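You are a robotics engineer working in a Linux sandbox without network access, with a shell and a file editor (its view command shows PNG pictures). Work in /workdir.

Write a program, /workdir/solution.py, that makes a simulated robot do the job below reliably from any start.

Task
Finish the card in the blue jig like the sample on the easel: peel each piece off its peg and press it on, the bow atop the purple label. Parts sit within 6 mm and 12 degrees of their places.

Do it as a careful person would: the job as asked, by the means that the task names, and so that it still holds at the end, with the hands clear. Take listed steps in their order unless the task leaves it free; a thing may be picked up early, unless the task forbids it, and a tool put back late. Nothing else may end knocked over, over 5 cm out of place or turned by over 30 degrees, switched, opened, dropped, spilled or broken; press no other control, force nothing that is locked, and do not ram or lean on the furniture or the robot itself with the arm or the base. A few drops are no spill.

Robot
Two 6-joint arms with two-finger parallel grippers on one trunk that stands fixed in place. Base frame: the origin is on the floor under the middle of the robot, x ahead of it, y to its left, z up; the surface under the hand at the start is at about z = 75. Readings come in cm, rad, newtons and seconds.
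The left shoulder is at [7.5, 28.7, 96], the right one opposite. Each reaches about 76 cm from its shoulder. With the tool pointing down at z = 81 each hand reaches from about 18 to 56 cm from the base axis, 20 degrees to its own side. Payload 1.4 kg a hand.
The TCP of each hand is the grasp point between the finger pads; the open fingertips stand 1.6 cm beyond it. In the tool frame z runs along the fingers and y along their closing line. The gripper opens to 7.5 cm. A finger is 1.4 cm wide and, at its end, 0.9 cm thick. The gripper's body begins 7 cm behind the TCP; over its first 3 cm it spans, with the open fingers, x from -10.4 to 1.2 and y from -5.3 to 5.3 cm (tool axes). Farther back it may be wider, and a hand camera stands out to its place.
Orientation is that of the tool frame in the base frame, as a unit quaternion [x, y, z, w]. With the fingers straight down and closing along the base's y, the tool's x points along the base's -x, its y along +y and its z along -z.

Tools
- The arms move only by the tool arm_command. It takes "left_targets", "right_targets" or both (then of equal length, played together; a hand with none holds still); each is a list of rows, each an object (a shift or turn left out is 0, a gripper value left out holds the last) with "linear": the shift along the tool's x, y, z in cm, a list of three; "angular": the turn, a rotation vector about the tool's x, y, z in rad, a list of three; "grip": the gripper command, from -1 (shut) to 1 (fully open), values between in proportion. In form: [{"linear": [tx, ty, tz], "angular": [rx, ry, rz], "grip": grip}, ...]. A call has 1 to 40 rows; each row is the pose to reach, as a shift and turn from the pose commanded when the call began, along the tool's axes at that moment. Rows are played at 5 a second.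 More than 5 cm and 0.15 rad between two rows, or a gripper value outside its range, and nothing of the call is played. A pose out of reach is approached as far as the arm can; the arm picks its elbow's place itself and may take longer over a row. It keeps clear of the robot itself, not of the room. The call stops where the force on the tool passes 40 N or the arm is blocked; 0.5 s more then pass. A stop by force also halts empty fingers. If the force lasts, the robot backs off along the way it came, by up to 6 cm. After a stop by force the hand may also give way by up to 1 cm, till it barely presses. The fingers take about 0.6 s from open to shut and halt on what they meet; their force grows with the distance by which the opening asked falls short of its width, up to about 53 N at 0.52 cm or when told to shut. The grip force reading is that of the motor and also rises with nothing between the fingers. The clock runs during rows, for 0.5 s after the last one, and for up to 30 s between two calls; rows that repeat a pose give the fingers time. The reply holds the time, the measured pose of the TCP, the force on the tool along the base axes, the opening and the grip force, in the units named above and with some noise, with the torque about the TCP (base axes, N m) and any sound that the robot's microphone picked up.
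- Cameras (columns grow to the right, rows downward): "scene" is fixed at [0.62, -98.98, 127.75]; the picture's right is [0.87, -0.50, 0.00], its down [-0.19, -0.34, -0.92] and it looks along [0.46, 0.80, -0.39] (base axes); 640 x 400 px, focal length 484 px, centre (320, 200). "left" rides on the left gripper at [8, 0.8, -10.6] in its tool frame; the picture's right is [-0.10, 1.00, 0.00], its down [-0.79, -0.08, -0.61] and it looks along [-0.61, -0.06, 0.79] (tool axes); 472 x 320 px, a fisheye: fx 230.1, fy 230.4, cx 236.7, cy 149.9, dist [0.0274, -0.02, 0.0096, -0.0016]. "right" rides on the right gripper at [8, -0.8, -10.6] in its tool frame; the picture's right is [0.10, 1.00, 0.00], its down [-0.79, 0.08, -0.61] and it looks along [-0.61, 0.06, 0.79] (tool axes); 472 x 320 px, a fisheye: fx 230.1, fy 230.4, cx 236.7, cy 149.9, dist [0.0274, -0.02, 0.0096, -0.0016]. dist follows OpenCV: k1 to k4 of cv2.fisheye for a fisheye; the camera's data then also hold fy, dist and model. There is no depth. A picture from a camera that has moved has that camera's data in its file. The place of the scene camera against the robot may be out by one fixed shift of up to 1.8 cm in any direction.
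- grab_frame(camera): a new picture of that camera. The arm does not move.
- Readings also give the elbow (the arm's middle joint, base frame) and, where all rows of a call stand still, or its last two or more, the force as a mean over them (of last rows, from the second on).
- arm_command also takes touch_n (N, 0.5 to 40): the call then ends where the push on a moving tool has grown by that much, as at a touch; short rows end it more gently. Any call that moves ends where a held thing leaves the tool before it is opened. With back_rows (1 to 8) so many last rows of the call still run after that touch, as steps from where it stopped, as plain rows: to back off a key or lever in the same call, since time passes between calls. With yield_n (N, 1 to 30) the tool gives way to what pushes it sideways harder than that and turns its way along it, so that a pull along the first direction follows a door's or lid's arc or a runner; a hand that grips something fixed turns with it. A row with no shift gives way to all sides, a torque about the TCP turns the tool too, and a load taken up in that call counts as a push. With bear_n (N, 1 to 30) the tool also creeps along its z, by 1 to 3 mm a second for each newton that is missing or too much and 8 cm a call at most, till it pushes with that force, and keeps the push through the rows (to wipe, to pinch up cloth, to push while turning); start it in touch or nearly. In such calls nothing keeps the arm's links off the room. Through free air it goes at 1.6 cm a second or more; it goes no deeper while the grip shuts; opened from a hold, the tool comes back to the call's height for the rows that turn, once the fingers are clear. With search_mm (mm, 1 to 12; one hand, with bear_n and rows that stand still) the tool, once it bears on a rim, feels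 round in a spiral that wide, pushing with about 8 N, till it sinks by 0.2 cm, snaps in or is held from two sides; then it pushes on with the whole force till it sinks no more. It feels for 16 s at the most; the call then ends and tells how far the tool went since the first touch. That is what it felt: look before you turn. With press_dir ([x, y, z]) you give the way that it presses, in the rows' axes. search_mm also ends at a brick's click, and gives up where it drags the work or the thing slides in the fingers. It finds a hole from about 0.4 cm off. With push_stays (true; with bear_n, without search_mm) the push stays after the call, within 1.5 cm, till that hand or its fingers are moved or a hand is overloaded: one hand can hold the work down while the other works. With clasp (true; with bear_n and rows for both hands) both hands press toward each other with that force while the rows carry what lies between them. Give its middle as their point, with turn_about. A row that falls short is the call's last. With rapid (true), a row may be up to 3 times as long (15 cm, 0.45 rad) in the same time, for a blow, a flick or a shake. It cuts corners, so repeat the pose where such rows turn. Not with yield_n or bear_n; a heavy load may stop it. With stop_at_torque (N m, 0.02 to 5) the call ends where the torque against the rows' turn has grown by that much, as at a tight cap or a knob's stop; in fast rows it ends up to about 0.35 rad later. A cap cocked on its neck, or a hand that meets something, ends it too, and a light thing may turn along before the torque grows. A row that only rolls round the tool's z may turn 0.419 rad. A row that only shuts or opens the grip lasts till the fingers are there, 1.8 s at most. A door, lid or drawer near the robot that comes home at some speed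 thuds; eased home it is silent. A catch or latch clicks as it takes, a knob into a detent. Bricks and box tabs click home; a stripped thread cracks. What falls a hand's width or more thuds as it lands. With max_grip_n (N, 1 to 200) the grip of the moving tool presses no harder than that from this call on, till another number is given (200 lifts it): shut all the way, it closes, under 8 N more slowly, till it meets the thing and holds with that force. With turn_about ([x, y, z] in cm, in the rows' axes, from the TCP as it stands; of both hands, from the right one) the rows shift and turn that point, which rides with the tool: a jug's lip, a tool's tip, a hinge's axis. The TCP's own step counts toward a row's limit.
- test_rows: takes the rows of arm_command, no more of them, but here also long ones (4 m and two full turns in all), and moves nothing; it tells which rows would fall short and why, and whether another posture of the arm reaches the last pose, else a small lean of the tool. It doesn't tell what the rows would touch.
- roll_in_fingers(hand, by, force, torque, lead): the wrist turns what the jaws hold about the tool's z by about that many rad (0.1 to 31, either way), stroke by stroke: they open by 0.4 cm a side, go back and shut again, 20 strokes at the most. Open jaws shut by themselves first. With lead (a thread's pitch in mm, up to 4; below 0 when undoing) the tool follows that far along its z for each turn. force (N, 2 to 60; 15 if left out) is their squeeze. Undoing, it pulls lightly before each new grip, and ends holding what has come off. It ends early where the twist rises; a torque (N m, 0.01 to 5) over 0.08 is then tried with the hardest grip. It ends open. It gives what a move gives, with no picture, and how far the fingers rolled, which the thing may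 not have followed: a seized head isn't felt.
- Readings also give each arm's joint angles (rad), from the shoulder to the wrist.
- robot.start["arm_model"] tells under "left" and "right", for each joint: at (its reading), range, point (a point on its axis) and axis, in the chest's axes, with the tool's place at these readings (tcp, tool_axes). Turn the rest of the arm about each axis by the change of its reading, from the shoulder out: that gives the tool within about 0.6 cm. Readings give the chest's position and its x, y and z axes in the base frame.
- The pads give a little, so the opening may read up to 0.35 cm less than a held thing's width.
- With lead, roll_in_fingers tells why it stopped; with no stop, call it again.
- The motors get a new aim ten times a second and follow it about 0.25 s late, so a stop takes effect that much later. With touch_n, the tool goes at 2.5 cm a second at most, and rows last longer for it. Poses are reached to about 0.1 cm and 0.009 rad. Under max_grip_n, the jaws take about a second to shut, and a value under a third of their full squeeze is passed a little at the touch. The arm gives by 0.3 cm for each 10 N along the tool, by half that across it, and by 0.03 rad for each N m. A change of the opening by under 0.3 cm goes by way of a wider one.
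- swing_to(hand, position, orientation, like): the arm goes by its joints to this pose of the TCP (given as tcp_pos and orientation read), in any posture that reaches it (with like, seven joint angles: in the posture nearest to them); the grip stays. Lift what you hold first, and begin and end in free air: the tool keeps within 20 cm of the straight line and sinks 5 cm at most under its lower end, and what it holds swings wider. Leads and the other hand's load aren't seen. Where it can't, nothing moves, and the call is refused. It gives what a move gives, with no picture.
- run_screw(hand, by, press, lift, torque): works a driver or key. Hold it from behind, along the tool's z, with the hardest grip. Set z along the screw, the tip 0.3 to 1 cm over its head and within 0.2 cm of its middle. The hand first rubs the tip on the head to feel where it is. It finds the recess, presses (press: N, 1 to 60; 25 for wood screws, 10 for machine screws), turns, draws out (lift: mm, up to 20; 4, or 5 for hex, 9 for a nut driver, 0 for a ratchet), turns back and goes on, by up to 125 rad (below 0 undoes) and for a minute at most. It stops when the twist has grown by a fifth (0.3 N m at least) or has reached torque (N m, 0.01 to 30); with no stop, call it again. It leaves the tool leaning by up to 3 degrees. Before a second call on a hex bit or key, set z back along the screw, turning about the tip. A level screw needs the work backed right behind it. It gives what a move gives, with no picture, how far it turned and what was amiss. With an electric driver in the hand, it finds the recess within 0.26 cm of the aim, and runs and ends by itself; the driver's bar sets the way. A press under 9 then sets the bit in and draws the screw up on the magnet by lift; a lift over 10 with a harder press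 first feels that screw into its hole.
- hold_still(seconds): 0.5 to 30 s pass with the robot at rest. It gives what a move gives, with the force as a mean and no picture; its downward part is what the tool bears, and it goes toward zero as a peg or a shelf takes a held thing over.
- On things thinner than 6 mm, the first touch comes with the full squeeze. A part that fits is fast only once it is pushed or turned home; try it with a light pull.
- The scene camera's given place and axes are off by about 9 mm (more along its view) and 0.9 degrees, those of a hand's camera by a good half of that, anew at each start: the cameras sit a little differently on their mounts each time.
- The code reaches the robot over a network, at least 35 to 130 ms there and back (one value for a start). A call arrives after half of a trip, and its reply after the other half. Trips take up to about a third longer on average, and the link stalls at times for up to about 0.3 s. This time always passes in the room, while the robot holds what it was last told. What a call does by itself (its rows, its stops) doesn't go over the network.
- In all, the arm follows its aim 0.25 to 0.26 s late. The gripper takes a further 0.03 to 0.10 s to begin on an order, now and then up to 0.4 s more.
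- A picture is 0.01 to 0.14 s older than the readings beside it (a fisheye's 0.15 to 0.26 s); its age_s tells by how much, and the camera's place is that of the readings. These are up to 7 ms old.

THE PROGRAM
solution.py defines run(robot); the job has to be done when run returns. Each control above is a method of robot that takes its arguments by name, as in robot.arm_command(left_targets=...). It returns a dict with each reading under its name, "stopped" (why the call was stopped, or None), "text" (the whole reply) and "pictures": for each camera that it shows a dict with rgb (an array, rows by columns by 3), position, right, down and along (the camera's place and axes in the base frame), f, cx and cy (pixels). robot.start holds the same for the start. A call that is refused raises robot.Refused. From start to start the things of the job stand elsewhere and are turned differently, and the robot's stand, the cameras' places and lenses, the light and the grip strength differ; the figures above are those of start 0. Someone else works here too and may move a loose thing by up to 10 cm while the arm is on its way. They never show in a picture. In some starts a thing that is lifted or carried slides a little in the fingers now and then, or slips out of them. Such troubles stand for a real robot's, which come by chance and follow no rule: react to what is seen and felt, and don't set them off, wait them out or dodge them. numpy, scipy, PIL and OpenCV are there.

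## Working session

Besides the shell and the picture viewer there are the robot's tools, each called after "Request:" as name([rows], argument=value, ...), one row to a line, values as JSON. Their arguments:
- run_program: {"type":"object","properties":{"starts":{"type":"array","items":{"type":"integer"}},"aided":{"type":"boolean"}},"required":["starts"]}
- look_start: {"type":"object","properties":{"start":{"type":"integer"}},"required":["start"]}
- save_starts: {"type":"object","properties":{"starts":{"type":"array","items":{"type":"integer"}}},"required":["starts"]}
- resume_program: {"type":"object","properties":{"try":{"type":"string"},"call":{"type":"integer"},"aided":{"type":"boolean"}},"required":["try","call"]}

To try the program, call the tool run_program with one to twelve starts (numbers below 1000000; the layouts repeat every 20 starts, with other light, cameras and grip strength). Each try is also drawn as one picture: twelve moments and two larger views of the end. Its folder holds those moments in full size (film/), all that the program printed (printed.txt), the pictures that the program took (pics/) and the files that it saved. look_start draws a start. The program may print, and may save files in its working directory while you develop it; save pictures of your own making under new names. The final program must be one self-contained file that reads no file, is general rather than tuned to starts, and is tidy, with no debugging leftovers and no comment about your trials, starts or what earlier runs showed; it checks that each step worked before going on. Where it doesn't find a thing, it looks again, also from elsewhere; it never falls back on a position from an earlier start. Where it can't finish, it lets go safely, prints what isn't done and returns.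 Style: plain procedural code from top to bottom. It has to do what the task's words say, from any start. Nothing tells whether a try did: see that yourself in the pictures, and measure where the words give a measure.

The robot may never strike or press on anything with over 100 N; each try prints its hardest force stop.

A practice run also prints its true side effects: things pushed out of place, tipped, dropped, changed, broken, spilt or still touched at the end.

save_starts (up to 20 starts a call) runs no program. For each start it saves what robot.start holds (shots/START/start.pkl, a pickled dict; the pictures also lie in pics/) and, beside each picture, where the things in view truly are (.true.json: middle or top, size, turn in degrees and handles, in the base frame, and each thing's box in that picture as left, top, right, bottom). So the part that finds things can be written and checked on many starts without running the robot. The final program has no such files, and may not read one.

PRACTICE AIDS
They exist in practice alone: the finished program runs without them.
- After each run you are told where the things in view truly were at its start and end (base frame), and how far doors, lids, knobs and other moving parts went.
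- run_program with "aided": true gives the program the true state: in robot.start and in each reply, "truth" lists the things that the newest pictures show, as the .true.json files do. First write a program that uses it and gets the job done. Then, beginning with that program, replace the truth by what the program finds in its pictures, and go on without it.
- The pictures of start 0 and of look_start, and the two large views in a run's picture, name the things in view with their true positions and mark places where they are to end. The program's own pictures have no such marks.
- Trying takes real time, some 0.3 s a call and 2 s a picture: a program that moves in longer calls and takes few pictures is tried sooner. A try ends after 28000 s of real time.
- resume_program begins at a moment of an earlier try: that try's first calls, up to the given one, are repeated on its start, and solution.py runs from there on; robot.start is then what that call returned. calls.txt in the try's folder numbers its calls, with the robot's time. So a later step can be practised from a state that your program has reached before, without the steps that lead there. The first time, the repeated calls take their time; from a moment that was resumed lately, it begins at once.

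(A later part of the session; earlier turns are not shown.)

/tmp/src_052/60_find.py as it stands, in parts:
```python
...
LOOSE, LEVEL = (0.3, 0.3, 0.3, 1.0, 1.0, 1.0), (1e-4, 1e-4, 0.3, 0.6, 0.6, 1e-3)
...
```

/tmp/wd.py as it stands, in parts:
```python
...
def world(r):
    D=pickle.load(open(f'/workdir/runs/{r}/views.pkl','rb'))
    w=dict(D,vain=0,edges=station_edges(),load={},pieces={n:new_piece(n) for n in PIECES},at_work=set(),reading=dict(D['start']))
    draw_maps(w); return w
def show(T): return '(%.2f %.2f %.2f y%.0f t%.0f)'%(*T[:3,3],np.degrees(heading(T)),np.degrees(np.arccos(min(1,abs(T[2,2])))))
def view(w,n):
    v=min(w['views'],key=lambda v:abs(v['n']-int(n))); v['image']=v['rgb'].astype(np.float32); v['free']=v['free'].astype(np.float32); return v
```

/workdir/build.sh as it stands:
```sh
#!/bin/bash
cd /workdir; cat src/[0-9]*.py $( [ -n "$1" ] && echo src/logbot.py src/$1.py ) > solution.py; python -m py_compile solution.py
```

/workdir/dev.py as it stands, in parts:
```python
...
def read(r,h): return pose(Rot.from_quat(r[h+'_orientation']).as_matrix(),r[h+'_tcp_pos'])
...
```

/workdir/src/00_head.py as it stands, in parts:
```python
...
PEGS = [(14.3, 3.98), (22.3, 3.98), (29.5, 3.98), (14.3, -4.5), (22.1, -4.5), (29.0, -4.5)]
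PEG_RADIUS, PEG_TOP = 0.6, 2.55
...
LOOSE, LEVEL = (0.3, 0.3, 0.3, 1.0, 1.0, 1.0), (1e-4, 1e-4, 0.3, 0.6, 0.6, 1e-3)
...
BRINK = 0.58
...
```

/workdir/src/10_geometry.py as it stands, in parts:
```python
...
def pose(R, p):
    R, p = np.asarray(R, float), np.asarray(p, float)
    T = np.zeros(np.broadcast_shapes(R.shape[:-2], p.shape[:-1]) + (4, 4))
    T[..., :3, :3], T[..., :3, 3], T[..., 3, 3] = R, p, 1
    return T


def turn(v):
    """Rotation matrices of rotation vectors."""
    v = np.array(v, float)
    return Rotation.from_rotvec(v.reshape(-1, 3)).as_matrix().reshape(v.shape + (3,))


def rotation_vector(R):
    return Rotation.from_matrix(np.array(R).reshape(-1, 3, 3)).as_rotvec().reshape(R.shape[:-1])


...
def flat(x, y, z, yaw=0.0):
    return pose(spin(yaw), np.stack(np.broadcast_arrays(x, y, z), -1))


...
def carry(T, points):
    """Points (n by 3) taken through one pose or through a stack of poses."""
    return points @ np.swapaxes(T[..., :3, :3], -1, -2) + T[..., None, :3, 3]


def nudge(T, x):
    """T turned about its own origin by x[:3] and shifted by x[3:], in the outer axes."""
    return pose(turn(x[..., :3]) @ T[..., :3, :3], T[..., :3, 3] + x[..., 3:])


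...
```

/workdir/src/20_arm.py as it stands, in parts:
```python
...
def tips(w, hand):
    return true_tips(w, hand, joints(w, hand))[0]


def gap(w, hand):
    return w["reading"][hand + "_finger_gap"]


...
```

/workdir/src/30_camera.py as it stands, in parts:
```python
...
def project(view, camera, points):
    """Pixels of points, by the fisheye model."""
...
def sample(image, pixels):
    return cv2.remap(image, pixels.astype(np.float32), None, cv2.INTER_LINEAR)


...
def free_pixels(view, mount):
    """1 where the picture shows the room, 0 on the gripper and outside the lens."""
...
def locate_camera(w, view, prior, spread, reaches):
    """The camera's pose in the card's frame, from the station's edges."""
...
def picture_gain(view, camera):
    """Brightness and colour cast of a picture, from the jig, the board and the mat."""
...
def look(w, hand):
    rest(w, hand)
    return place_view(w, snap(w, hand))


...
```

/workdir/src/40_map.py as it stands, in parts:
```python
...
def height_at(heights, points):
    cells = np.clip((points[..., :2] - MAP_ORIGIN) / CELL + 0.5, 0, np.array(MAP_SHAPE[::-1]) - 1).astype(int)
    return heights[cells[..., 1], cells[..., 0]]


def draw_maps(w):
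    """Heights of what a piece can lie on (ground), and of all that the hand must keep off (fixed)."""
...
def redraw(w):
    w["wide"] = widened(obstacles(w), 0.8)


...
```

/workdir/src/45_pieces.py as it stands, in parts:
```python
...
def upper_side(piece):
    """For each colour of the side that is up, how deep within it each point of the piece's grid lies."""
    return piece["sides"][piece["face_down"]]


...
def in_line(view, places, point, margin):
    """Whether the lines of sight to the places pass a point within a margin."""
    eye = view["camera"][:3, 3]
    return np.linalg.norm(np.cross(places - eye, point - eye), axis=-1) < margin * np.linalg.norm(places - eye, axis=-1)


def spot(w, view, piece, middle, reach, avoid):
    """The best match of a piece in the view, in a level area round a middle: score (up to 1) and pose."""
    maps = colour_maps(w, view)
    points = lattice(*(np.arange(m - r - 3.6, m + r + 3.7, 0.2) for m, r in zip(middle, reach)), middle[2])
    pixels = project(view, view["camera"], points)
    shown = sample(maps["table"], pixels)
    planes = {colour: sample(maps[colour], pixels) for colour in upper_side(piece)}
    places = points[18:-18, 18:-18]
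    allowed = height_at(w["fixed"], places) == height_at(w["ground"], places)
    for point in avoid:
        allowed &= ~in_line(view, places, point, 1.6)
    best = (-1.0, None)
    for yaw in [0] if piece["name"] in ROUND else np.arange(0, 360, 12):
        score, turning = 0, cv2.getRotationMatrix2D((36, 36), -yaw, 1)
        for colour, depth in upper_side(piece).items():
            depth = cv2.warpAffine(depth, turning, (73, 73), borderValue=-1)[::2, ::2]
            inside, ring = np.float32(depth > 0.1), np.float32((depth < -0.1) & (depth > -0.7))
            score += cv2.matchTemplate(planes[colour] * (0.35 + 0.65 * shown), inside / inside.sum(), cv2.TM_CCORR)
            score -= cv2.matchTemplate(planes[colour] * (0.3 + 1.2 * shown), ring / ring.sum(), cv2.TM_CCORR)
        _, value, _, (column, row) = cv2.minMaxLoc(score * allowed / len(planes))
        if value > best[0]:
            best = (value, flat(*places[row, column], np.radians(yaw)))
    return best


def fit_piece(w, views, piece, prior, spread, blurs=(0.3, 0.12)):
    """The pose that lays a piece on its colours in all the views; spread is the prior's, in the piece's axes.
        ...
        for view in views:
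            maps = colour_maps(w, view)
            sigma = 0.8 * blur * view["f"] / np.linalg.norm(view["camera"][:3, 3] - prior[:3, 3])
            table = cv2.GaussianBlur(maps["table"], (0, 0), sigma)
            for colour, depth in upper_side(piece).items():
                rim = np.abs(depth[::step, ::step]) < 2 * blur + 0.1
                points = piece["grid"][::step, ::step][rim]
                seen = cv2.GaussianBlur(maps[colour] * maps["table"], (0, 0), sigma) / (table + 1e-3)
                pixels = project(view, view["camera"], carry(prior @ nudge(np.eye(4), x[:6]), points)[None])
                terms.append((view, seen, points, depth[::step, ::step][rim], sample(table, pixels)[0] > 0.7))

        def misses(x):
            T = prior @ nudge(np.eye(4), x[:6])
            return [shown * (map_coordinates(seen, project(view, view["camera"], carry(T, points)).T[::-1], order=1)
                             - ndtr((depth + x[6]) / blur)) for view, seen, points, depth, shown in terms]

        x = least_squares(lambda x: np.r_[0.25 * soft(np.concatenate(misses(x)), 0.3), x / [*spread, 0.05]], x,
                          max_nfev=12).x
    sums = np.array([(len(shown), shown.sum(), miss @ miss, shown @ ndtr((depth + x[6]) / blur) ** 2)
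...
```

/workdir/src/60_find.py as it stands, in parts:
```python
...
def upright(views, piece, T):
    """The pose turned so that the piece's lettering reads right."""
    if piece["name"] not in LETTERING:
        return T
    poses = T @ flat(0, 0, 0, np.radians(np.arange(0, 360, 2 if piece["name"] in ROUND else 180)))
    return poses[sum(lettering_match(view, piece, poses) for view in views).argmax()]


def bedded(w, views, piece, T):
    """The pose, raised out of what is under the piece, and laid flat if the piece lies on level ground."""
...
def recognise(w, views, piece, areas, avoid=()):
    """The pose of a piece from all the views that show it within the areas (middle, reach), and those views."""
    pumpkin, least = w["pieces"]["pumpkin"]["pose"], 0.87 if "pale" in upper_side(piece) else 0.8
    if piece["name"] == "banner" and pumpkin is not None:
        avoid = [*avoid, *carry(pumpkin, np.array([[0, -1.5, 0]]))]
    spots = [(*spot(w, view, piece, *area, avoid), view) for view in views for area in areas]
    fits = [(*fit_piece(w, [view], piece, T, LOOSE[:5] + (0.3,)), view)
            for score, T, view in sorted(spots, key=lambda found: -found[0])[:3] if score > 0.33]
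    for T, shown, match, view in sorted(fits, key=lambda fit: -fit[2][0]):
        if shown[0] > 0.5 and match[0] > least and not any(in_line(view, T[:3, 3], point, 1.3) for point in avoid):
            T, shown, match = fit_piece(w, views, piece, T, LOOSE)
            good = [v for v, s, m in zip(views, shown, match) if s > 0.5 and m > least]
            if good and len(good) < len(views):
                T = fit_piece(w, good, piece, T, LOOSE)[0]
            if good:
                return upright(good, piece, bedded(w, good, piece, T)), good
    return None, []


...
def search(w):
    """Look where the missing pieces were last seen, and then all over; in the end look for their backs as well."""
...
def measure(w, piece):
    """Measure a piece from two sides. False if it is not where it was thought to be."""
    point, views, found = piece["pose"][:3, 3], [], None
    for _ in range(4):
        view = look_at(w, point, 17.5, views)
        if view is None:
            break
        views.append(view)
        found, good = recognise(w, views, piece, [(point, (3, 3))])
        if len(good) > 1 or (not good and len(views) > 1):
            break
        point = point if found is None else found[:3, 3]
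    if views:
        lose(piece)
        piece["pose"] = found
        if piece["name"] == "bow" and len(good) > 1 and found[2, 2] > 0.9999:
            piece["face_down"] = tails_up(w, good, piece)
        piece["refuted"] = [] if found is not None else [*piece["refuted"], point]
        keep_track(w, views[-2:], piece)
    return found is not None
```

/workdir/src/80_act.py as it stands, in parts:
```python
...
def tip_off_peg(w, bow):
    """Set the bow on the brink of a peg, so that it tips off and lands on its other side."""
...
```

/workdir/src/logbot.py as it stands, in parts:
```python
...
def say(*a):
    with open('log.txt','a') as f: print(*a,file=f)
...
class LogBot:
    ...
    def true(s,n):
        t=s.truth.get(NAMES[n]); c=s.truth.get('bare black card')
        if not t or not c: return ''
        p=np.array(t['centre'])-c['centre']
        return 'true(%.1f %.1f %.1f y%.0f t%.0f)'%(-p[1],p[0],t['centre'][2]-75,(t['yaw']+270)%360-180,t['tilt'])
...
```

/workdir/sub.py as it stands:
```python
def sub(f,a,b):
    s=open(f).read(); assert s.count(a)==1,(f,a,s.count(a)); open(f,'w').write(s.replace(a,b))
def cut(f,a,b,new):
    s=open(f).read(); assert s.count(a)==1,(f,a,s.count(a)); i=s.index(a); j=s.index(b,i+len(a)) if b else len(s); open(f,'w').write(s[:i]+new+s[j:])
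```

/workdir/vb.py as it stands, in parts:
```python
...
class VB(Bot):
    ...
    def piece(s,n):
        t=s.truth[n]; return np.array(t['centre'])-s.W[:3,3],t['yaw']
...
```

```bash
cd /workdir; ./build.sh; cat src/30_camera.py; cat /tmp/wd.py; cat runs/070_start302/pics/599_right.json
```

```text
# ---------------------------------------------------------------- the hand cameras

def project(view, camera, points):
    """Pixels of points, by the fisheye model."""
    X = (points - camera[:3, 3]) @ camera[:3, :3]
    radius = np.hypot(X[..., 0], X[..., 1]) + 1e-9
    angle = np.arctan2(radius, X[..., 2])
    scale = angle * np.polyval([*view["dist"][::-1], 1], np.minimum(angle, 1.6) ** 2) / radius
    return np.stack([view["cx"] + view["f"] * scale * X[..., 0], view["cy"] + view["fy"] * scale * X[..., 1]], -1)


def sample(image, pixels):
    return cv2.remap(image, pixels.astype(np.float32), None, cv2.INTER_LINEAR)


def as_view(w, hand, reply):
    picture = reply["pictures"][hand]
    return dict(picture, hand=hand, q=joints(w, hand), gap=gap(w, hand), image=picture["rgb"].astype(np.float32))


def snap(w, hand):
    return as_view(w, hand, w["robot"].grab_frame(camera=hand))


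def free_pixels(view, mount):
    """1 where the picture shows the room, 0 on the gripper and outside the lens."""
    rows, columns = np.indices(view["image"].shape[:2])
    free = (np.hypot(columns - view["cx"], rows - view["cy"]) < 240).astype(np.float32)
    for side in (-1, 1):
        for part in FINGER_PARTS:
            outline = project(view, mount, (np.array(part) + [0, view["gap"] / 2, 0]) * [1, side, 1])
            cv2.fillConvexPoly(free, cv2.convexHull(outline.round().astype(np.int32)), 0)
    free[int(project(view, mount, np.array(BODY_EDGE))[1]):] = 0
    return cv2.erode(free, np.ones((3, 3)), borderValue=0)


def table_pixels(w, view):
    """1 where the picture shows the table, 0 on the gripper, the slab and its shadow, the floor, tools and easel."""
    rows, columns = np.indices(view["free"].shape)
    x, y = (columns - view["cx"]) / view["f"], (rows - view["cy"]) / view["fy"]
    radius = np.hypot(x, y) + 1e-9
    angle = radius / np.polyval([*view["dist"][::-1], 1], radius ** 2)
    rays = np.dstack([x * np.sin(angle) / radius, y * np.sin(angle) / radius, np.cos(angle)]) @ view["camera"][:3, :3].T
    eye = view["camera"][:3, 3]
    points = eye - rays * eye[2] / np.minimum(rays[..., 2:], -0.01)
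    lit = carry(w["station"], points)[..., 0] > SLAB_FRONT + 0.5
    shown = (points[..., 1] > TABLE_EDGE) & lit & in_sight(w, eye, points)
    tall = w["fixed"] * (w["fixed"] > w["ground"])
    for z in np.arange(0.1, min(8, eye[2])):
        shown &= height_at(tall, points + (eye - points) * z / eye[2]) < z
    return view["free"] * shown


def edge_profiles(view, camera, points, along, reach):
    """Pixel lines across the model's edges, in half-pixel steps, with their directions."""
    pixels = project(view, camera, points)
    tangent = project(view, camera, points + 0.02 * along) - pixels
    normal = tangent[:, ::-1] * [-1, 1] / np.linalg.norm(tangent, axis=1)[:, None]
    steps = np.arange(-reach - 3, reach + 3.1, 0.5)
    return pixels[:, None] + steps[:, None] * normal[:, None], normal, np.exp(-0.5 * (steps[6:-6] / reach) ** 2)


def edge_pixels(image, lines, normal, best):
    """The place of the colour step, to a fraction of a pixel, in the best window of each line."""
    window = lines[np.arange(len(lines))[:, None], best[:, None] + np.arange(13)]
    colours = sample(image, window)
    change = colours[:, -1:] - colours[:, :1]
    share = ((colours - colours[:, :1]) * change).sum(-1) / ((change ** 2).sum(-1) + 1e-6)
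    return window[:, 0] + 0.5 * (12.5 - np.clip(share, 0, 1).sum(1))[:, None] * normal


def fit_edges(view, prior, spread, reaches, find_edges):
    """The camera pose near the prior that lays a model on its edges, and how many of them then agree."""
    x, agree = np.zeros(6), 0
    for reach in reaches:
        points, pixels, normal = find_edges(nudge(prior, x), reach)

        def miss(x):
            return ((project(view, nudge(prior, x), points) - pixels) * normal).sum(1)

        x = least_squares(lambda x: np.r_[soft(miss(x), reach / 5), x / np.repeat(spread, 3)], x, max_nfev=8).x
        agree = int((np.abs(miss(x)) < 0.8).sum())
    return nudge(prior, x), agree


def calibrate_mount(w, hand, views):
    """The camera's true pose on the hand, from the dark fingers' outline against the brightest background."""
    view = views[0]
    read = pose(np.array([view["right"], view["down"], view["along"]]).T, view["position"])
    prior = inv(read_tips(w, hand, view["q"])[0]) @ read
    prior[:3, :3] = turn(rotation_vector(np.array(CAMERA_AXES[hand]).T))
    image = np.max([v["image"] for v in views], 0)
    grey = image.mean(2) * 200 / np.percentile(image.mean(2), 85)
    points, along = [], []
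    for side in (-1, 1):
        corners = (np.array(FINGER_OUTLINE) + [0, view["gap"] / 2, 0]) * [1, side, 1]
        for a, b in zip(corners, corners[1:]):
            count = int(np.clip(6 * np.linalg.norm(b - a), 2, 11))
            points += [a + (b - a) * (i + 0.5) / count for i in range(count)]
            along += [side * (a - b)] * count
    points, along = np.array(points), np.array(along)

    def find_edges(camera, reach):
        lines, normal, near = edge_profiles(view, camera, points, along, reach)
        g = sample(grey, lines)
        score = (g[:, 8:-4] - g[:, 4:-8]) * (g[:, :-12] < 105) * (g[:, 12:] > g[:, :-12] + 45) * near
        good = score.max(1) > 10
        return points[good], edge_pixels(image, lines, normal, score.argmax(1))[good], normal[good]

    w["mount"][hand], agree = fit_edges(view, prior, (0.004, 0.2), (18, 12, 7, 4, 3), find_edges)
    return agree > 0.5 * len(points)


def tint(colour):
    """Two hue values and, weighted less, the brightness."""
    log = np.log(np.asarray(colour, np.float32) + 15)
    return np.stack([log[..., 0] - log[..., 1], log[..., 2] - log[..., 1], 0.3 * log.mean(-1)], -1)


def station_edges():
    """Points along the edges of plates and peg tops: x, y, top, foot, outward x and y, colours in and out."""
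    edges = []
    for inner, outer, bounds, top, foot in PLATES:
        corners = box(*bounds)
        for a, b in zip(corners, np.roll(corners, -1, 0)):
            length = np.linalg.norm(b - a)
            edges += [[*(a + (b - a) * s / length), top, foot, *((b - a)[::-1] * [1, -1] / length),
                       *COLOURS[inner], *COLOURS[outer]] for s in np.arange(0.3, length - 0.2, 0.5)]
    edges += [[*(peg + PEG_RADIUS * out), PEG_TOP, PEG_TOP, *out, *COLOURS["white"], *COLOURS["wood"]]
              for peg in PEGS for out in oval(0, 0, 1, 1)[::4]]
    return np.array(edges)


def locate_camera(w, view, prior, spread, reaches):
    """The camera's pose in the card's frame, from the station's edges."""
    tints, edges = tint(cv2.GaussianBlur(view["image"], (0, 0), 0.7)), w["edges"]
    inner, outer = (tint(np.minimum(view["gain"] * edges[:, None, i:i + 3], 255)) for i in (6, 9))
    change, outward = outer - inner, np.c_[edges[:, 4:6], np.zeros(len(edges))]

    def find_edges(camera, reach):
        points = edges[:, :3].copy()
        facing = ((camera[:3, 3] - points) * outward).sum(1) > 0
        points[facing, 2] = edges[facing, 3]
        lines, normal, near = edge_profiles(view, camera, points, np.cross(UP, outward), reach)
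        t, free = sample(tints, lines), sample(view["free"], lines) > 0.99
        jump = t[:, 12:] - t[:, :-12]
        alike = (jump * change).sum(-1) > 0.75 * np.linalg.norm(jump, axis=-1) * np.linalg.norm(change, axis=-1)
        level = (t * change).sum(-1) / ((change ** 2).sum(-1) + 1e-4)
        inside = np.exp(-((t[:, :-12] - inner) ** 2).sum(-1) / 0.18)
        score = (level[:, 8:-4] - level[:, 4:-8]) * alike * inside * free[:, 12:] * free[:, :-12] * near
        good = score.max(1) > 0.1
        return points[good], edge_pixels(view["image"], lines, normal, score.argmax(1))[good], normal[good]

    return fit_edges(view, prior, spread, reaches, find_edges)


def colour_cast(view):
    """A picture's rough colour cast, from the grey of the gripper, which fills the middle of its lower part."""
    middle = slice(int(view["cx"]) - 110, int(view["cx"]) + 110)
    grey = np.median(view["image"][:, middle][view["free"][:, middle] == 0], 0) / COLOURS["black"]
    return grey / grey.mean()


def picture_gain(view, camera):
    """Brightness and colour cast of a picture, from the jig, the board and the mat."""
    points = lattice(np.arange(-12, 34.5, 0.4), np.arange(-11, 12.5, 0.4), 0.5)
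    pixels = project(view, camera, points)
    colours, open_ = sample(view["image"], pixels), sample(view["free"], pixels) > 0.99
    cast = colour_cast(view)
    ratios = [np.tile(cast, (20, 1))]
    for name, _, (x0, x1, y0, y1), _, _ in PLATES[1:]:
        within = (x0 < points[..., 0]) & (points[..., 0] < x1) & (y0 < points[..., 1]) & (points[..., 1] < y1)
        alike = np.linalg.norm((tint(colours) - tint(cast * COLOURS[name]))[..., :2], axis=-1) < 0.15
        ratios.append(colours[open_ & within & alike] / COLOURS[name])
    ratios = np.concatenate(ratios)
    return np.median(ratios / ratios.mean(1)[:, None], 0) * np.percentile(ratios.mean(1), 60)


def place_view(w, view):
    """Find where a picture was taken from, and learn from it how the arm's readings err."""
    hand, mount = view["hand"], w["mount"][view["hand"]]
    prior = true_tips(w, hand, view["q"])[0]
    view["free"] = free_pixels(view, mount)
    view["gain"] = picture_gain(view, prior @ mount)
    edges = w["edges"][:, :3]
    shown = sample(view["free"], project(view, prior @ mount, edges[None]))[0] > 0.99
    enough = max(25, 0.4 * (shown & in_sight(w, (prior @ mount)[:3, 3], edges)).sum())
    camera, view["agree"] = locate_camera(w, view, prior @ mount, (0.012, 0.2), (12, 7, 4, 3))
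    if view["agree"] < enough or not w["fit"][hand]["views"]:
        guesses = [nudge(prior, np.array([a, b, 0, 0, 0, 0])) for a in (-0.06, 0, 0.06) for b in (-0.06, 0, 0.06)]
        camera, view["agree"] = max((locate_camera(w, view, g @ mount, (0.05, 1.0), (24, 16, 10, 6, 4, 3))
                                     for g in guesses), key=lambda found: found[1])
        enough = max(enough, 100)
    if view["agree"] >= enough:
        learn_tips(w, hand, view["q"], camera @ inv(mount))
    view["tips"] = true_tips(w, hand, view["q"])[0]
    view["camera"] = view["tips"] @ mount
    return view


def look(w, hand):
    rest(w, hand)
    return place_view(w, snap(w, hand))


def guess_station(w, view):
    """Roughly where the jig and the board lie (base frame), by their colours, and how well they match."""
    mount, cell = w["mount"][view["hand"]], 0.5
    ground = lattice(np.arange(-30, 110, cell), np.arange(-80, 80, cell), TABLE_Z)
    pixels = project(view, read_tips(w, view["hand"], view["q"])[0] @ mount, ground)
    view["free"] = free_pixels(view, mount)
    tints, free = tint(sample(view["image"], pixels) / colour_cast(view)), sample(view["free"], pixels)
    masks = {p[0]: np.exp(-((tints - tint(COLOURS[p[0]])) ** 2).sum(-1) / 0.04) * free for p in PLATES}
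    best = (0.0, None)
    for yaw in np.radians(np.arange(-180, 180, 6)):
        plan = np.full((145, 145), -1, np.int16)
        for index in reversed(range(len(PLATES))):
            corners = box(*PLATES[index][2]) @ spin(yaw)[:2, :2].T
            cv2.fillConvexPoly(plan, (corners / cell + 72).round().astype(np.int32), index)
        score = sum(cv2.matchTemplate(masks[p[0]], np.float32(plan == i), cv2.TM_CCORR) / np.sqrt((plan == i).sum())
                    for i, p in enumerate(PLATES))
        _, value, _, (column, row) = cv2.minMaxLoc(score)
        if value > best[0]:
            best = (value, flat(*ground[row + 72, column + 72], yaw))
    return best
exec(open('/workdir/lay.py').read())
def world(r):
    D=pickle.load(open(f'/workdir/runs/{r}/views.pkl','rb'))
    w=dict(D,vain=0,edges=station_edges(),load={},pieces={n:new_piece(n) for n in PIECES},at_work=set(),reading=dict(D['start']))
    draw_maps(w); return w
def show(T): return '(%.2f %.2f %.2f y%.0f t%.0f)'%(*T[:3,3],np.degrees(heading(T)),np.degrees(np.arccos(min(1,abs(T[2,2])))))
def view(w,n):
    v=min(w['views'],key=lambda v:abs(v['n']-int(n))); v['image']=v['rgb'].astype(np.float32); v['free']=v['free'].astype(np.float32); return v
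{"position": [30.62, -1.26, 95.53], "right": [-0.9995, -0.0275, -0.016], "down": [-0.0314, 0.7681, 0.6396], "along": [-0.0053, 0.6397, -0.7686], "f": 230.1, "cx": 236.7, "cy": 149.9, "fy": 230.4, "dist": [0.0274, -0.02, 0.0096, -0.0016], "model": "fisheye", "age_s": 0.219}
```

```bash
cd /workdir; cat lay.py; cat > /tmp/off.py <<'E'
import os
os.environ['OMP_NUM_THREADS']=os.environ['OPENBLAS_NUM_THREADS']='1'
exec(open('/tmp/wd.py').read())
import json
def offworld(card):
    w=world('068_start206'); w['station']=flat(*card,75,-np.pi/2); w['easel']=None; w['views']=[]; draw_maps(w); return w
def offview(w,r,n,g=7.5):
    cache=f'/tmp/offc_{r}_{n}.pkl'
    f=glob.glob(f'/workdir/runs/{r}/pics/{n:03d}_*.png')[0]; J=json.load(open(f[:-3]+'json')); hand=f.split('_')[-1][:-4]
    rgb=cv2.imread(f)[...,::-1].copy(); v=dict(J,rgb=rgb,image=rgb.astype(np.float32),hand=hand,gap=g,n=n)
    v['free']=free_pixels(v,w['mount'][hand])
    if os.path.exists(cache): v.update(pickle.load(open(cache,'rb'))); return v
    prior=inv(w['station'])@pose(turn(rotation_vector(np.array([J['right'],J['down'],J['along']]).T)),J['position'])
    v['gain']=picture_gain(v,prior)
    c,a=max((locate_camera(w,v,nudge(prior,np.array([a,b,0,0,0,0])),(0.05,1.0),(24,16,10,6,4,3)) for a in(-.06,0,.06) for b in(-.06,0,.06)),key=lambda x:x[1])
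    v['gain']=picture_gain(v,c); v['camera'],v['agree']=locate_camera(w,v,c,(0.02,0.4),(7,4,3))
    pickle.dump({k:v[k] for k in('gain','camera','agree')},open(cache,'wb')); return v
E
cat > /tmp/o1.py <<'E'
exec(open('/tmp/off.py').read())
r='070_start302'; w=offworld((36.5,26.0)); bow=w['pieces']['bow']
for n,p in w['pieces'].items():
    if n!='bow': p.update(pose=p['goal'],pressed=True)
redraw(w)
def tails(views):
    tl={"ribbon": np.where(bow["grid"][..., 1] < -0.4, upper_side(bow)["ribbon"], -9)}
    return fit_piece(w, views, dict(bow, sides=(tl, tl)), bow["pose"], (1e-4, 1e-4, 0.05, 0.5, 0.5, 1.0))[0][2,3]-bow['pose'][2,3]
for ns,area in [((436,439),(18,-4)),((463,466),(1,4)),((505,508),(22,-3)),((538,541),(18,0)),((562,565),(13,2)),((599,602,606,609),(23,-4)),((619,623,626,629),(23,-4)),((638,641),(23,-4)),((670,673,676,679),(23,-4)),((690,693,696,699),(23,-4)),((729,732,735,738),(23,-4)),((749,752,755,758),(23,-4)),((769,772,775,778),(23,-4))]:
    vs=[offview(w,r,n) for n in ns]; bow['pose']=None
    T,good=recognise(w,vs,bow,[((*area,0.9 if area[0]>8 else 1.9),(4,4))])
    if T is None: print(ns,'none',[v['agree'] for v in vs]); continue
    bow['pose']=T; F,s,m=fit_piece(w,vs,bow,T,LEVEL)
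    print(ns,[v['agree'] for v in vs],show(T),'good',[v['n'] for v in good],'shown',s,'match',m,'tails %.2f'%tails(good))
E
time python /tmp/o1.py
```

```text
exec(open('/workdir/off.py').read())
import json
MODEL=pickle.load(open('/workdir/runs/020_start0/easel.pkl','rb'))['start']['arm_model']
def layout(s):
    st=pickle.load(open(f'/workdir/shots/{s}/start.pkl','rb'))
    st.update(arm_model=MODEL); T={}
    for f in glob.glob(f'/workdir/shots/{s}/pics/*.true.json'):
        for t in json.load(open(f))['things']: T[t['name']]=t
    c=T['bare black card']['centre']; W=flat(c[0],c[1],75,-np.pi/2)
    w=dict(start=st,reading=st,station=raised(W,-SAG),fit={h:blank_fit() for h in HANDS},load={},pieces={n:new_piece(n) for n in PIECES},at_work=set(),truth=T,W=W)
    def P(k): 
        t=T[k]; p=carry(inv(W),np.array([t['centre']]))[0]; return p,np.radians(t['yaw']+90),np.radians(t['tilt'])
    p,y,_=P('sample easel'); w['easel']=flat(p[0]-0.1,p[1],0,y)
    w['true']={n:P(k) for n,k in NAMES.items() if k in T}
    draw_maps(w); return w
(436, 439) [415, 226] (17.02 -4.77 0.88 y-92 t0) good [436, 439] shown [1. 1.] match [0.93 0.88] tails -0.24
(463, 466) [276, 255] (0.76 3.40 1.88 y7 t0) good [463, 466] shown [1. 1.] match [0.92 0.92] tails 0.31
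(505, 508) [254, 408] (23.49 -2.60 0.88 y139 t0) good [505, 508] shown [1. 1.] match [0.93 0.94] tails -0.16
(538, 541) [249, 260] (20.98 1.03 0.88 y-28 t0) good [538, 541] shown [1. 1.] match [0.94 0.89] tails -0.23
(562, 565) [322, 396] (12.98 2.35 0.88 y5 t0) good [562, 565] shown [1. 1.] match [0.92 0.93] tails 0.24
(599, 602, 606, 609) [283, 281, 460, 399] (22.81 -4.34 0.88 y-81 t0) good [599, 606, 609] shown [1. 1. 1. 1.] match [0.95 0.76 0.86 0.85] tails 0.34
(619, 623, 626, 629) [219, 400, 303, 368] (22.85 -4.32 0.88 y-80 t0) good [619, 623, 626, 629] shown [1. 1. 1. 1.] match [0.86 0.93 0.91 0.84] tails 0.33
(638, 641) [191, 466] (22.86 -4.32 0.88 y-81 t0) good [638, 641] shown [1. 1.] match [0.81 0.93] tails 0.24
(670, 673, 676, 679) [278, 276, 438, 413] (23.00 -4.67 0.88 y-100 t0) good [670, 673, 676, 679] shown [1. 1. 1. 1.] match [0.95 0.84 0.87 0.91] tails 0.36
(690, 693, 696, 699) [201, 458, 293, 267] (23.02 -4.68 0.88 y-100 t0) good [690, 693, 696, 699] shown [1. 1. 1. 1.] match [0.9  0.93 0.81 0.94] tails 0.28
(729, 732, 735, 738) [274, 267, 450, 420] (22.81 -4.57 0.88 y-98 t0) good [729, 732, 735, 738] shown [1. 1. 1. 1.] match [0.96 0.78 0.87 0.89] tails 0.40
(749, 752, 755, 758) [195, 401, 380, 301] (22.82 -4.56 0.88 y-98 t0) good [749, 752, 755, 758] shown [1. 1. 1. 1.] match [0.84 0.94 0.85 0.88] tails 0.36
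(769, 772, 775, 778) [271, 281, 278, 452] (22.81 -4.57 0.88 y-99 t0) good [769, 772, 775, 778] shown [1. 1. 1. 1.] match [0.95 0.8  0.79 0.87] tails 0.37
real	2m9.074s
user	2m6.632s
sys	0m0.817s
```

```bash
cd /workdir; cat > /tmp/p.py <<'E'
from sub import sub
sub('src/45_pieces.py','''def spot(w, view''','''def behind_peg(w, view, points):
    """Whether a peg stands between the camera and each of the points."""
    line = view["camera"][:3, 3] - points
    lines = points + np.multiply.outer(np.arange(0, PEG_TOP, 0.3), line / line[:, 2:])
    return ((height_at(w["ground"], lines) > PEG_TOP - 0.1) & (lines[..., 2] < PEG_TOP - 0.3)).any(0)


def spot(w, view''')
sub('src/45_pieces.py','''                pixels = project(view, view["camera"], carry(prior @ nudge(np.eye(4), x[:6]), points)[None])
                terms.append((view, seen, points, depth[::step, ::step][rim], sample(table, pixels)[0] > 0.7))
''','''                placed = carry(prior @ nudge(np.eye(4), x[:6]), points)
                shown = sample(table, project(view, view["camera"], placed[None]))[0] > 0.7
                terms.append((view, seen, points, depth[::step, ::step][rim], shown & ~behind_peg(w, view, placed)))
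''')
E
cat > /tmp/o2.py <<'E'
exec(open('/tmp/off.py').read())
r='070_start302'; w=offworld((36.5,26.0)); bow=w['pieces']['bow']
for n,g,P in [(614,4.7,(22.85,-4.33,-80)),(633,4.7,(22.85,-4.33,-80)),(646,4.7,(22.85,-4.33,-80)),(685,4.7,(23.0,-4.67,-100)),(744,4.7,(22.81,-4.57,-98)),(764,4.7,(22.81,-4.57,-98)),(783,2.2,(22.81,-4.57,-98))]+[(n,7.5,(22.85,-4.33,-80)) for n in (599,602,606,609,619,623,626,629)]:
    v=offview(w,r,n,g); F,s,m=fit_piece(w,[v],bow,flat(P[0],P[1],0.88,np.radians(P[2])),LEVEL); print(n,v['agree'],show(F),s,m,'spot %.2f'%spot(w,v,bow,(*P[:2],0.88),(2,2),[])[0])
E
cat off.py | head -5; python /tmp/o2.py; PYTHONPATH=. python /tmp/p.py; ./build.sh; echo; python /tmp/o2.py
```

```text
import sys,time,pickle,glob; sys.path.insert(0,'/workdir')
import dev
exec(''.join(open(f).read() for f in sorted(glob.glob('/workdir/src/[0-9]*.py'))))
np.set_printoptions(precision=2,suppress=True,linewidth=200)
NAMES={'moon':'moon sticker','label':'round label sticker','pumpkin':'pumpkin sticker','bat':'bat sticker','banner':'banner sticker','bow':'ribbon bow'}
614 200 (22.94 -4.34 0.88 y-79 t0) [0.93] [0.69] spot 0.49
633 200 (22.96 -4.33 0.88 y-80 t0) [1.] [0.72] spot 0.61
646 226 (22.79 -4.36 0.88 y-79 t0) [1.] [0.94] spot 0.87
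685 212 (23.15 -4.70 0.88 y-100 t0) [1.] [0.8] spot 0.72
744 211 (22.93 -4.64 0.88 y-97 t0) [0.94] [0.68] spot 0.47
764 226 (22.78 -4.59 0.88 y-97 t0) [0.91] [0.95] spot 0.90
783 370 (22.83 -4.52 0.88 y-99 t0) [0.95] [0.89] spot 0.83
599 283 (22.79 -4.34 0.88 y-80 t0) [1.] [0.96] spot 0.86
602 281 (22.90 -4.29 0.88 y-82 t0) [1.] [0.8] spot 0.66
606 460 (22.82 -4.28 0.88 y-82 t0) [1.] [0.87] spot 0.84
609 399 (22.81 -4.37 0.88 y-81 t0) [1.] [0.88] spot 0.82
619 219 (22.92 -4.29 0.88 y-81 t0) [1.] [0.89] spot 0.79
623 400 (22.79 -4.30 0.88 y-81 t0) [1.] [0.96] spot 0.87
626 303 (22.82 -4.41 0.88 y-77 t0) [1.] [0.94] spot 0.79
629 368 (22.90 -4.27 0.88 y-82 t0) [1.] [0.86] spot 0.84

614 200 (22.95 -4.34 0.88 y-79 t0) [0.74] [0.83] spot 0.49
633 200 (22.96 -4.32 0.88 y-79 t0) [0.81] [0.87] spot 0.61
646 226 (22.82 -4.35 0.88 y-79 t0) [0.93] [0.95] spot 0.87
685 212 (23.15 -4.71 0.88 y-100 t0) [0.87] [0.86] spot 0.72
744 211 (22.93 -4.63 0.88 y-97 t0) [0.73] [0.85] spot 0.47
764 226 (22.81 -4.58 0.88 y-98 t0) [0.82] [0.95] spot 0.90
783 370 (22.83 -4.55 0.88 y-98 t0) [0.82] [0.94] spot 0.83
599 283 (22.80 -4.34 0.88 y-80 t0) [0.92] [0.96] spot 0.86
602 281 (22.89 -4.31 0.88 y-81 t0) [0.84] [0.88] spot 0.66
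606 460 (22.83 -4.32 0.88 y-81 t0) [0.81] [0.94] spot 0.84
609 399 (22.85 -4.36 0.88 y-80 t0) [0.93] [0.91] spot 0.82
619 219 (22.91 -4.29 0.88 y-80 t0) [0.89] [0.9] spot 0.79
623 400 (22.80 -4.31 0.88 y-81 t0) [0.9] [0.96] spot 0.87
626 303 (22.82 -4.40 0.88 y-78 t0) [0.88] [0.95] spot 0.79
629 368 (22.90 -4.31 0.88 y-80 t0) [0.75] [0.93] spot 0.84
```

```bash
cd /workdir; cat > /tmp/o3.py <<'E'
exec(open('/tmp/off.py').read())
r='070_start302'; w=offworld((36.5,26.0)); bow=w['pieces']['bow']
for n,p in w['pieces'].items():
    if n!='bow': p.update(pose=p['goal'],pressed=True)
redraw(w); w['searched']={}
keep_track=lambda *a:None
for ns,P in [((505,508),(22.5,-4.0,140)),((599,602,606,609),(22.68,-4.4,-80)),((670,673,676,679),(22.68,-4.6,-100)),((729,732,735,738),(22.68,-4.6,-100))]:
    vs=iter([offview(w,r,n) for n in ns]); used=[]
    def look_at(*a): used.append(1); return next(vs)
    bow.update(pose=flat(P[0],P[1],2.85,np.radians(P[2])),face_down=True); t=time.time()
    print(ns,measure(w,bow),len(used),bow['pose'] is not None and show(bow['pose']),bow['face_down'],'%.1fs'%(time.time()-t))
E
python /tmp/o3.py; cat > /tmp/p.py <<'E'
from sub import sub
sub('src/60_find.py','''    for T, shown, match, view in sorted(fits, key=lambda fit: -fit[2][0]):
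        if shown[0] > 0.5 and match[0] > least and not any(in_line(view, T[:3, 3], point, 1.3) for point in avoid):
            T, shown, match = fit_piece(w, views, piece, T, LOOSE)
            good = [v for v, s, m in zip(views, shown, match) if s > 0.5 and m > least]
            if good and len(good) < len(views):
                T = fit_piece(w, good, piece, T, LOOSE)[0]
            if good:
                return upright(good, piece, bedded(w, good, piece, T)), good
    return None, []
''','''    best, good = None, []
    for T, shown, match, view in sorted(fits, key=lambda fit: -fit[2][0]):
        if shown[0] > 0.5 and match[0] > least and not any(in_line(view, T[:3, 3], point, 1.3) for point in avoid):
            T, shown, match = fit_piece(w, views, piece, T, LOOSE)
            agreeing = [v for v, s, m in zip(views, shown, match) if s > 0.5 and m > least]
            if len(agreeing) > len(good):
                best, good = T, agreeing
            if len(good) >= min(2, len(views)):
                break
    if not good:
        return None, []
    if len(good) < len(views):
        best = fit_piece(w, good, piece, best, LOOSE)[0]
    return upright(good, piece, bedded(w, good, piece, best)), good
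''')
sub('src/60_find.py','''    """Measure a piece from two sides. False if it is not where it was thought to be."""
''','''    """Measure a piece from two sides. False if it is not where it was thought to be.

    By a peg it may lie on the board or on the peg, which takes two views to tell."""
''')
sub('src/60_find.py','''        found, good = recognise(w, views, piece, [(point, (3, 3))])
''','''        areas = [(point, (3, 3))]
        if len(views) > 1 and np.linalg.norm(PEGS - point[:2], axis=1).min() < 3:
            areas.append(((*point[:2], 1.0 if point[2] > 2 else PEG_TOP + 0.4), (4, 4)))
        found, good = recognise(w, views, piece, areas)
''')
E
PYTHONPATH=. python /tmp/p.py; ./build.sh; echo; python /tmp/o3.py
```

```text
(505, 508) True 2 (23.50 -2.60 0.88 y139 t0) False 1.8s
(599, 602, 606, 609) True 4 (23.18 -4.33 2.77 y-75 t23) True 4.0s
(670, 673, 676, 679) True 4 (23.17 -4.42 1.58 y-100 t15) True 3.6s
(729, 732, 735, 738) True 3 (22.82 -4.56 0.88 y-99 t0) True 3.4s

(505, 508) True 2 (23.50 -2.60 0.88 y139 t0) False 2.1s
(599, 602, 606, 609) True 2 (22.84 -4.33 0.88 y-80 t0) True 2.1s
(670, 673, 676, 679) True 2 (23.01 -4.66 0.88 y-100 t0) True 2.1s
(729, 732, 735, 738) True 2 (22.82 -4.56 0.88 y-98 t0) True 1.8s
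```

```bash
cd /workdir; cat > src/tipexp.py <<'E'
_bring=bring
def bring(w,hand,piece,held,way):
    r=_bring(w,hand,piece,held,way)
    if r is not None and way['place'][2,3]>2.5:
        v=look(w,hand); bot=w['robot']; t=bot.truth['ribbon bow']; c=bot.truth['bare black card']['centre']
        p=np.array([c[1]-t['centre'][1],t['centre'][0]-c[0]]); peg=np.array(PEGS)[np.linalg.norm(PEGS-p,axis=1).argmin()]
        T=tips(w,hand)@r; d=T[:2,:2].T@(p-peg); e=T[:2,:2].T@(T[:2,3]-peg)
        w['peg']=peg
        say('TIP down',piece['face_down'],'brink %.2f'%BRINK,hand[0],'gap %.1f'%gap(w,hand),'est',e,'true',d,'z %.2f tilt %.0f'%(t['centre'][2]-75,t['tilt']),'lean %.0f'%np.degrees(np.arcsin(-tips(w,hand)[2,0])),'dir %+.0f'%(T[:3,1]@tips(w,hand)[:3,0]),'fall %.2f'%way['fall'])
    return r
def finish_card(w):
    global BRINK
    bow=w['pieces']['bow']; search(w); k=int(abs(w['start']['left_tcp_pos'][0])*100); t0=time.time()
    while time.time()-t0<1300:
        if bow['pose'] is None: search(w)
        if bow['pose'] is None: break
        if not measure(w,bow): continue
        if w.get('peg') is not None: say('TIPPED down',bow['face_down'],'dist %.1f'%np.linalg.norm(bow['pose'][:2,3]-w['peg']),show(bow['pose']),w['robot'].true('bow')); w['peg']=None
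        k+=bow['face_down']; BRINK=[0.38,0.45,0.52,0.59][k%4] if bow['face_down'] else 0.55
        tip_off_peg(w,bow)
E
./build.sh tipexp
```

```text
(no output)
```

Request:
run_program(starts=[302,304,314,318], aided=true)

```text
start 302: the program ran to its end; ended at 1419 s after 765 calls; force stops 0; side effects: none; picture: runs/072_start302/film.png
truly, at the start (base frame, cm): moon sticker middle [44.8, 19.1, 76.0], turned -88.0 degrees; round label sticker middle [27.9, -3.0, 75.7], turned -57.0 degrees; pumpkin sticker middle [37.4, -1.1, 75.8], turned 16.0 degrees; bat sticker middle [30.5, 16.1, 75.7], turned -144.0 degrees; banner sticker middle [28.0, -9.6, 75.2], turned -170.0 degrees; ribbon bow middle [29.7, 10.5, 76.0], turned 22.0 degrees; bare black card middle [36.5, 26.0, 75.7], turned -90.0 degrees; sample easel middle [42.4, 41.5, 82.5], turned -91.0 degrees; glue stick cap middle [55.0, 24.5, 82.8], turned 90.0 degrees; glue stick middle [55.0, 24.5, 79.0], turned 90.0 degrees; punch lever middle [62.8, 6.5, 80.4], turned to -0.0 degrees (shut 0.0, open 17.0); circle punch middle [63.0, 6.5, 77.3], turned 90.0 degrees; purple card strip middle [67.0, 15.5, 75.0], turned 93.0 degrees
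truly, at the end (base frame, cm): moon sticker middle [44.8, 19.1, 76.0], turned -88.0 degrees; round label sticker middle [27.9, -3.0, 75.7], turned -57.0 degrees; pumpkin sticker middle [37.4, -1.1, 75.8], turned 16.0 degrees; bat sticker middle [30.5, 16.1, 75.7], turned -144.0 degrees; banner sticker middle [28.0, -9.6, 75.2], turned -170.0 degrees; ribbon bow middle [33.0, 5.7, 76.0], turned -26.0 degrees; sample easel middle [42.4, 41.5, 82.5], turned -91.0 degrees; bare black card middle [36.5, 26.0, 75.7], turned -90.0 degrees; glue stick cap middle [55.0, 24.5, 82.8], turned 90.0 degrees; glue stick middle [55.0, 24.5, 79.0], turned 90.0 degrees; tablet middle [66.5, -22.4, 75.8], turned 90.0 degrees; bare acrylic block middle [69.9, -42.1, 75.9], turned 130.0 degrees
truly, parts that move: punch lever turns from 0 (shut) to 17 (open) degrees: -0 at the start, -0 to -0 on the way, -0 at the end; press crank turns from 0 (shut) to 1440 (open) degrees: 0 at the start, 0 to 0 on the way, 0 at the end; steel roller turns from -10 (shut) to 1100 (open) degrees: 0 at the start, 0 to 0 on the way, 0 at the end; tablet power key slides from 0 (shut) to 2 (open) mm: -0 at the start, -0 to -0 on the way, -0 at the end
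Not done: bat, banner, pumpkin, moon, label, bow

start 304: the program ran to its end; ended at 1375 s after 697 calls; force stops 0; side effects: none; picture: runs/072_start304/film.png
truly, at the start (base frame, cm): moon sticker middle [37.4, 6.5, 75.9], turned 126.0 degrees; round label sticker middle [23.3, -19.9, 75.2], turned -171.0 degrees; pumpkin sticker middle [40.9, -13.3, 75.6], turned 159.0 degrees; bat sticker middle [38.8, -0.7, 75.8], turned 179.0 degrees; banner sticker middle [22.5, 1.1, 75.5], turned -102.0 degrees; ribbon bow middle [25.7, -10.4, 76.0], turned 62.0 degrees; bare black card middle [31.5, 16.0, 75.7], turned -90.0 degrees; glue stick cap middle [50.0, 14.5, 82.8], turned 90.0 degrees; glue stick middle [50.0, 14.5, 79.0], turned 90.0 degrees; sample easel middle [32.4, 36.1, 82.5], turned -97.0 degrees; punch lever middle [57.8, -3.5, 80.4], turned to -0.0 degrees (shut 0.0, open 17.0); circle punch middle [58.0, -3.5, 77.3], turned 90.0 degrees; purple card strip middle [62.0, 5.5, 75.0], turned 93.0 degrees; burnisher middle [68.0, -17.0, 75.2], turned 90.0 degrees; tablet middle [61.5, -32.4, 75.8], turned 90.0 degrees; button dish middle [70.5, -6.0, 76.2], turned 90.0 degrees
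truly, at the end (base frame, cm): moon sticker middle [37.4, 6.5, 75.9], turned 126.0 degrees; round label sticker middle [23.3, -19.9, 75.2], turned -171.0 degrees; pumpkin sticker middle [40.9, -13.3, 75.6], turned 159.0 degrees; bat sticker middle [39.0, -0.4, 75.8], turned 175.0 degrees; banner sticker middle [22.5, 1.1, 75.5], turned -102.0 degrees; ribbon bow middle [30.4, -9.7, 76.0], turned 131.0 degrees; sample easel middle [32.4, 36.1, 82.5], turned -97.0 degrees; bare black card middle [31.5, 16.0, 75.7], turned -90.0 degrees; glue stick cap middle [50.0, 14.5, 82.8], turned 90.0 degrees; glue stick middle [50.0, 14.5, 79.0], turned 90.0 degrees; tablet middle [61.5, -32.4, 75.8], turned 90.0 degrees; bare acrylic block middle [64.9, -52.1, 75.9], turned 130.0 degrees
truly, parts that move: punch lever turns from 0 (shut) to 17 (open) degrees: -0 at the start, -0 to -0 on the way, -0 at the end; press crank turns from 0 (shut) to 1440 (open) degrees: 0 at the start, 0 to 0 on the way, 0 at the end; tablet power key slides from 0 (shut) to 2 (open) mm: -0 at the start, -0 to -0 on the way, -0 at the end
Not done: bat, banner, pumpkin, moon, label, bow

start 314: the program ran to its end; ended at 1407 s after 740 calls; force stops 0; side effects: none; picture: runs/072_start314/film.png
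truly, at the start (base frame, cm): moon sticker middle [43.6, 0.6, 75.2], turned -123.0 degrees; round label sticker middle [27.8, 0.0, 75.8], turned -150.0 degrees; pumpkin sticker middle [22.2, -15.5, 75.6], turned 36.0 degrees; bat sticker middle [42.0, -16.6, 75.2], turned -78.0 degrees; banner sticker middle [26.5, -7.4, 75.8], turned -170.0 degrees; ribbon bow middle [34.4, -4.8, 76.0], turned -17.0 degrees; bare black card middle [31.5, 11.0, 75.7], turned -90.0 degrees; glue stick cap middle [50.0, 9.5, 82.8], turned 90.0 degrees; sample easel middle [40.2, 26.3, 82.5], turned -111.0 degrees; glue stick middle [50.0, 9.5, 79.0], turned 90.0 degrees; punch lever middle [57.8, -8.5, 80.4], turned to -0.0 degrees (shut 0.0, open 17.0); circle punch middle [58.0, -8.5, 77.3], turned 90.0 degrees; tablet middle [61.5, -37.4, 75.8], turned 90.0 degrees; burnisher middle [68.0, -22.1, 75.2], turned 90.0 degrees; purple card strip middle [62.0, 0.5, 75.0], turned 93.0 degrees; button dish middle [70.5, -11.0, 76.2], turned 90.0 degrees
truly, at the end (base frame, cm): moon sticker middle [43.6, 0.6, 75.2], turned -123.0 degrees; round label sticker middle [27.8, 0.0, 75.8], turned -150.0 degrees; pumpkin sticker middle [22.2, -15.5, 75.6], turned 36.0 degrees; bat sticker middle [42.0, -16.6, 75.2], turned -78.0 degrees; banner sticker middle [26.5, -7.4, 75.8], turned -170.0 degrees; ribbon bow middle [33.7, -4.8, 76.0], turned -52.0 degrees; sample easel middle [40.2, 26.3, 82.5], turned -111.0 degrees; bare black card middle [31.5, 11.0, 75.7], turned -90.0 degrees; glue stick cap middle [50.0, 9.5, 82.8], turned 90.0 degrees; tablet middle [61.5, -37.4, 75.8], turned 90.0 degrees; glue stick middle [50.0, 9.5, 79.0], turned 90.0 degrees; punch lever middle [57.8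, -8.5, 80.4], turned to -0.0 degrees (shut 0.0, open 17.0); circle punch middle [58.0, -8.5, 77.3], turned 90.0 degrees; bare acrylic block middle [64.9, -57.1, 75.9], turned 130.0 degrees
truly, parts that move: punch lever turns from 0 (shut) to 17 (open) degrees: -0 at the start, -0 to -0 on the way, -0 at the end; press crank turns from 0 (shut) to 1440 (open) degrees: 0 at the start, 0 to 0 on the way, 0 at the end; tablet power key slides from 0 (shut) to 2 (open) mm: -0 at the start, -0 to -0 on the way, -0 at the end
Not done: bat, banner, pumpkin, moon, label, bow

start 318: the program ran to its end; ended at 1367 s after 692 calls; force stops 0; side effects: none; picture: runs/072_start318/film.png
truly, at the start (base frame, cm): moon sticker middle [48.4, -14.2, 75.2], turned 10.0 degrees; round label sticker middle [28.2, -17.4, 75.6], turned -51.0 degrees; pumpkin sticker middle [30.6, 10.3, 76.0], turned 29.0 degrees; bat sticker middle [46.9, 4.8, 75.2], turned -85.0 degrees; banner sticker middle [37.3, -19.4, 75.2], turned 0.0 degrees; ribbon bow middle [26.0, -7.9, 75.4], turned 134.0 degrees; bare black card middle [36.5, 16.0, 75.7], turned -90.0 degrees; glue stick cap middle [55.0, 14.5, 82.8], turned 90.0 degrees; sample easel middle [38.8, 32.8, 82.5], turned -91.0 degrees; glue stick middle [55.0, 14.5, 79.0], turned 90.0 degrees; punch lever middle [62.8, -3.5, 80.4], turned to -0.0 degrees (shut 0.0, open 17.0); circle punch middle [63.0, -3.5, 77.3], turned 90.0 degrees; purple card strip middle [67.0, 5.5, 75.0], turned 93.0 degrees
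truly, at the end (base frame, cm): moon sticker middle [48.4, -14.2, 75.2], turned 10.0 degrees; round label sticker middle [31.1, -24.5, 75.2], turned -52.0 degrees; pumpkin sticker middle [30.6, 10.3, 76.0], turned 29.0 degrees; bat sticker middle [46.9, 4.8, 75.2], turned -85.0 degrees; banner sticker middle [37.3, -19.4, 75.2], turned 0.0 degrees; ribbon bow middle [33.7, -4.7, 76.0], turned 127.0 degrees; sample easel middle [38.8, 32.8, 82.5], turned -91.0 degrees; bare black card middle [36.5, 16.0, 75.7], turned -90.0 degrees; glue stick cap middle [55.0, 14.5, 82.8], turned 90.0 degrees; glue stick middle [55.0, 14.5, 79.0], turned 90.0 degrees; tablet middle [66.5, -32.4, 75.8], turned 90.0 degrees
truly, parts that move: punch lever turns from 0 (shut) to 17 (open) degrees: -0 at the start, -0 to -0 on the way, -0 at the end; press crank turns from 0 (shut) to 1440 (open) degrees: 0 at the start, 0 to 0 on the way, 0 at the end; tablet power key slides from 0 (shut) to 2 (open) mm: -0 at the start, -0 to -0 on the way, -0 at the end
Not done: bat, banner, pumpkin, moon, label, bow
```

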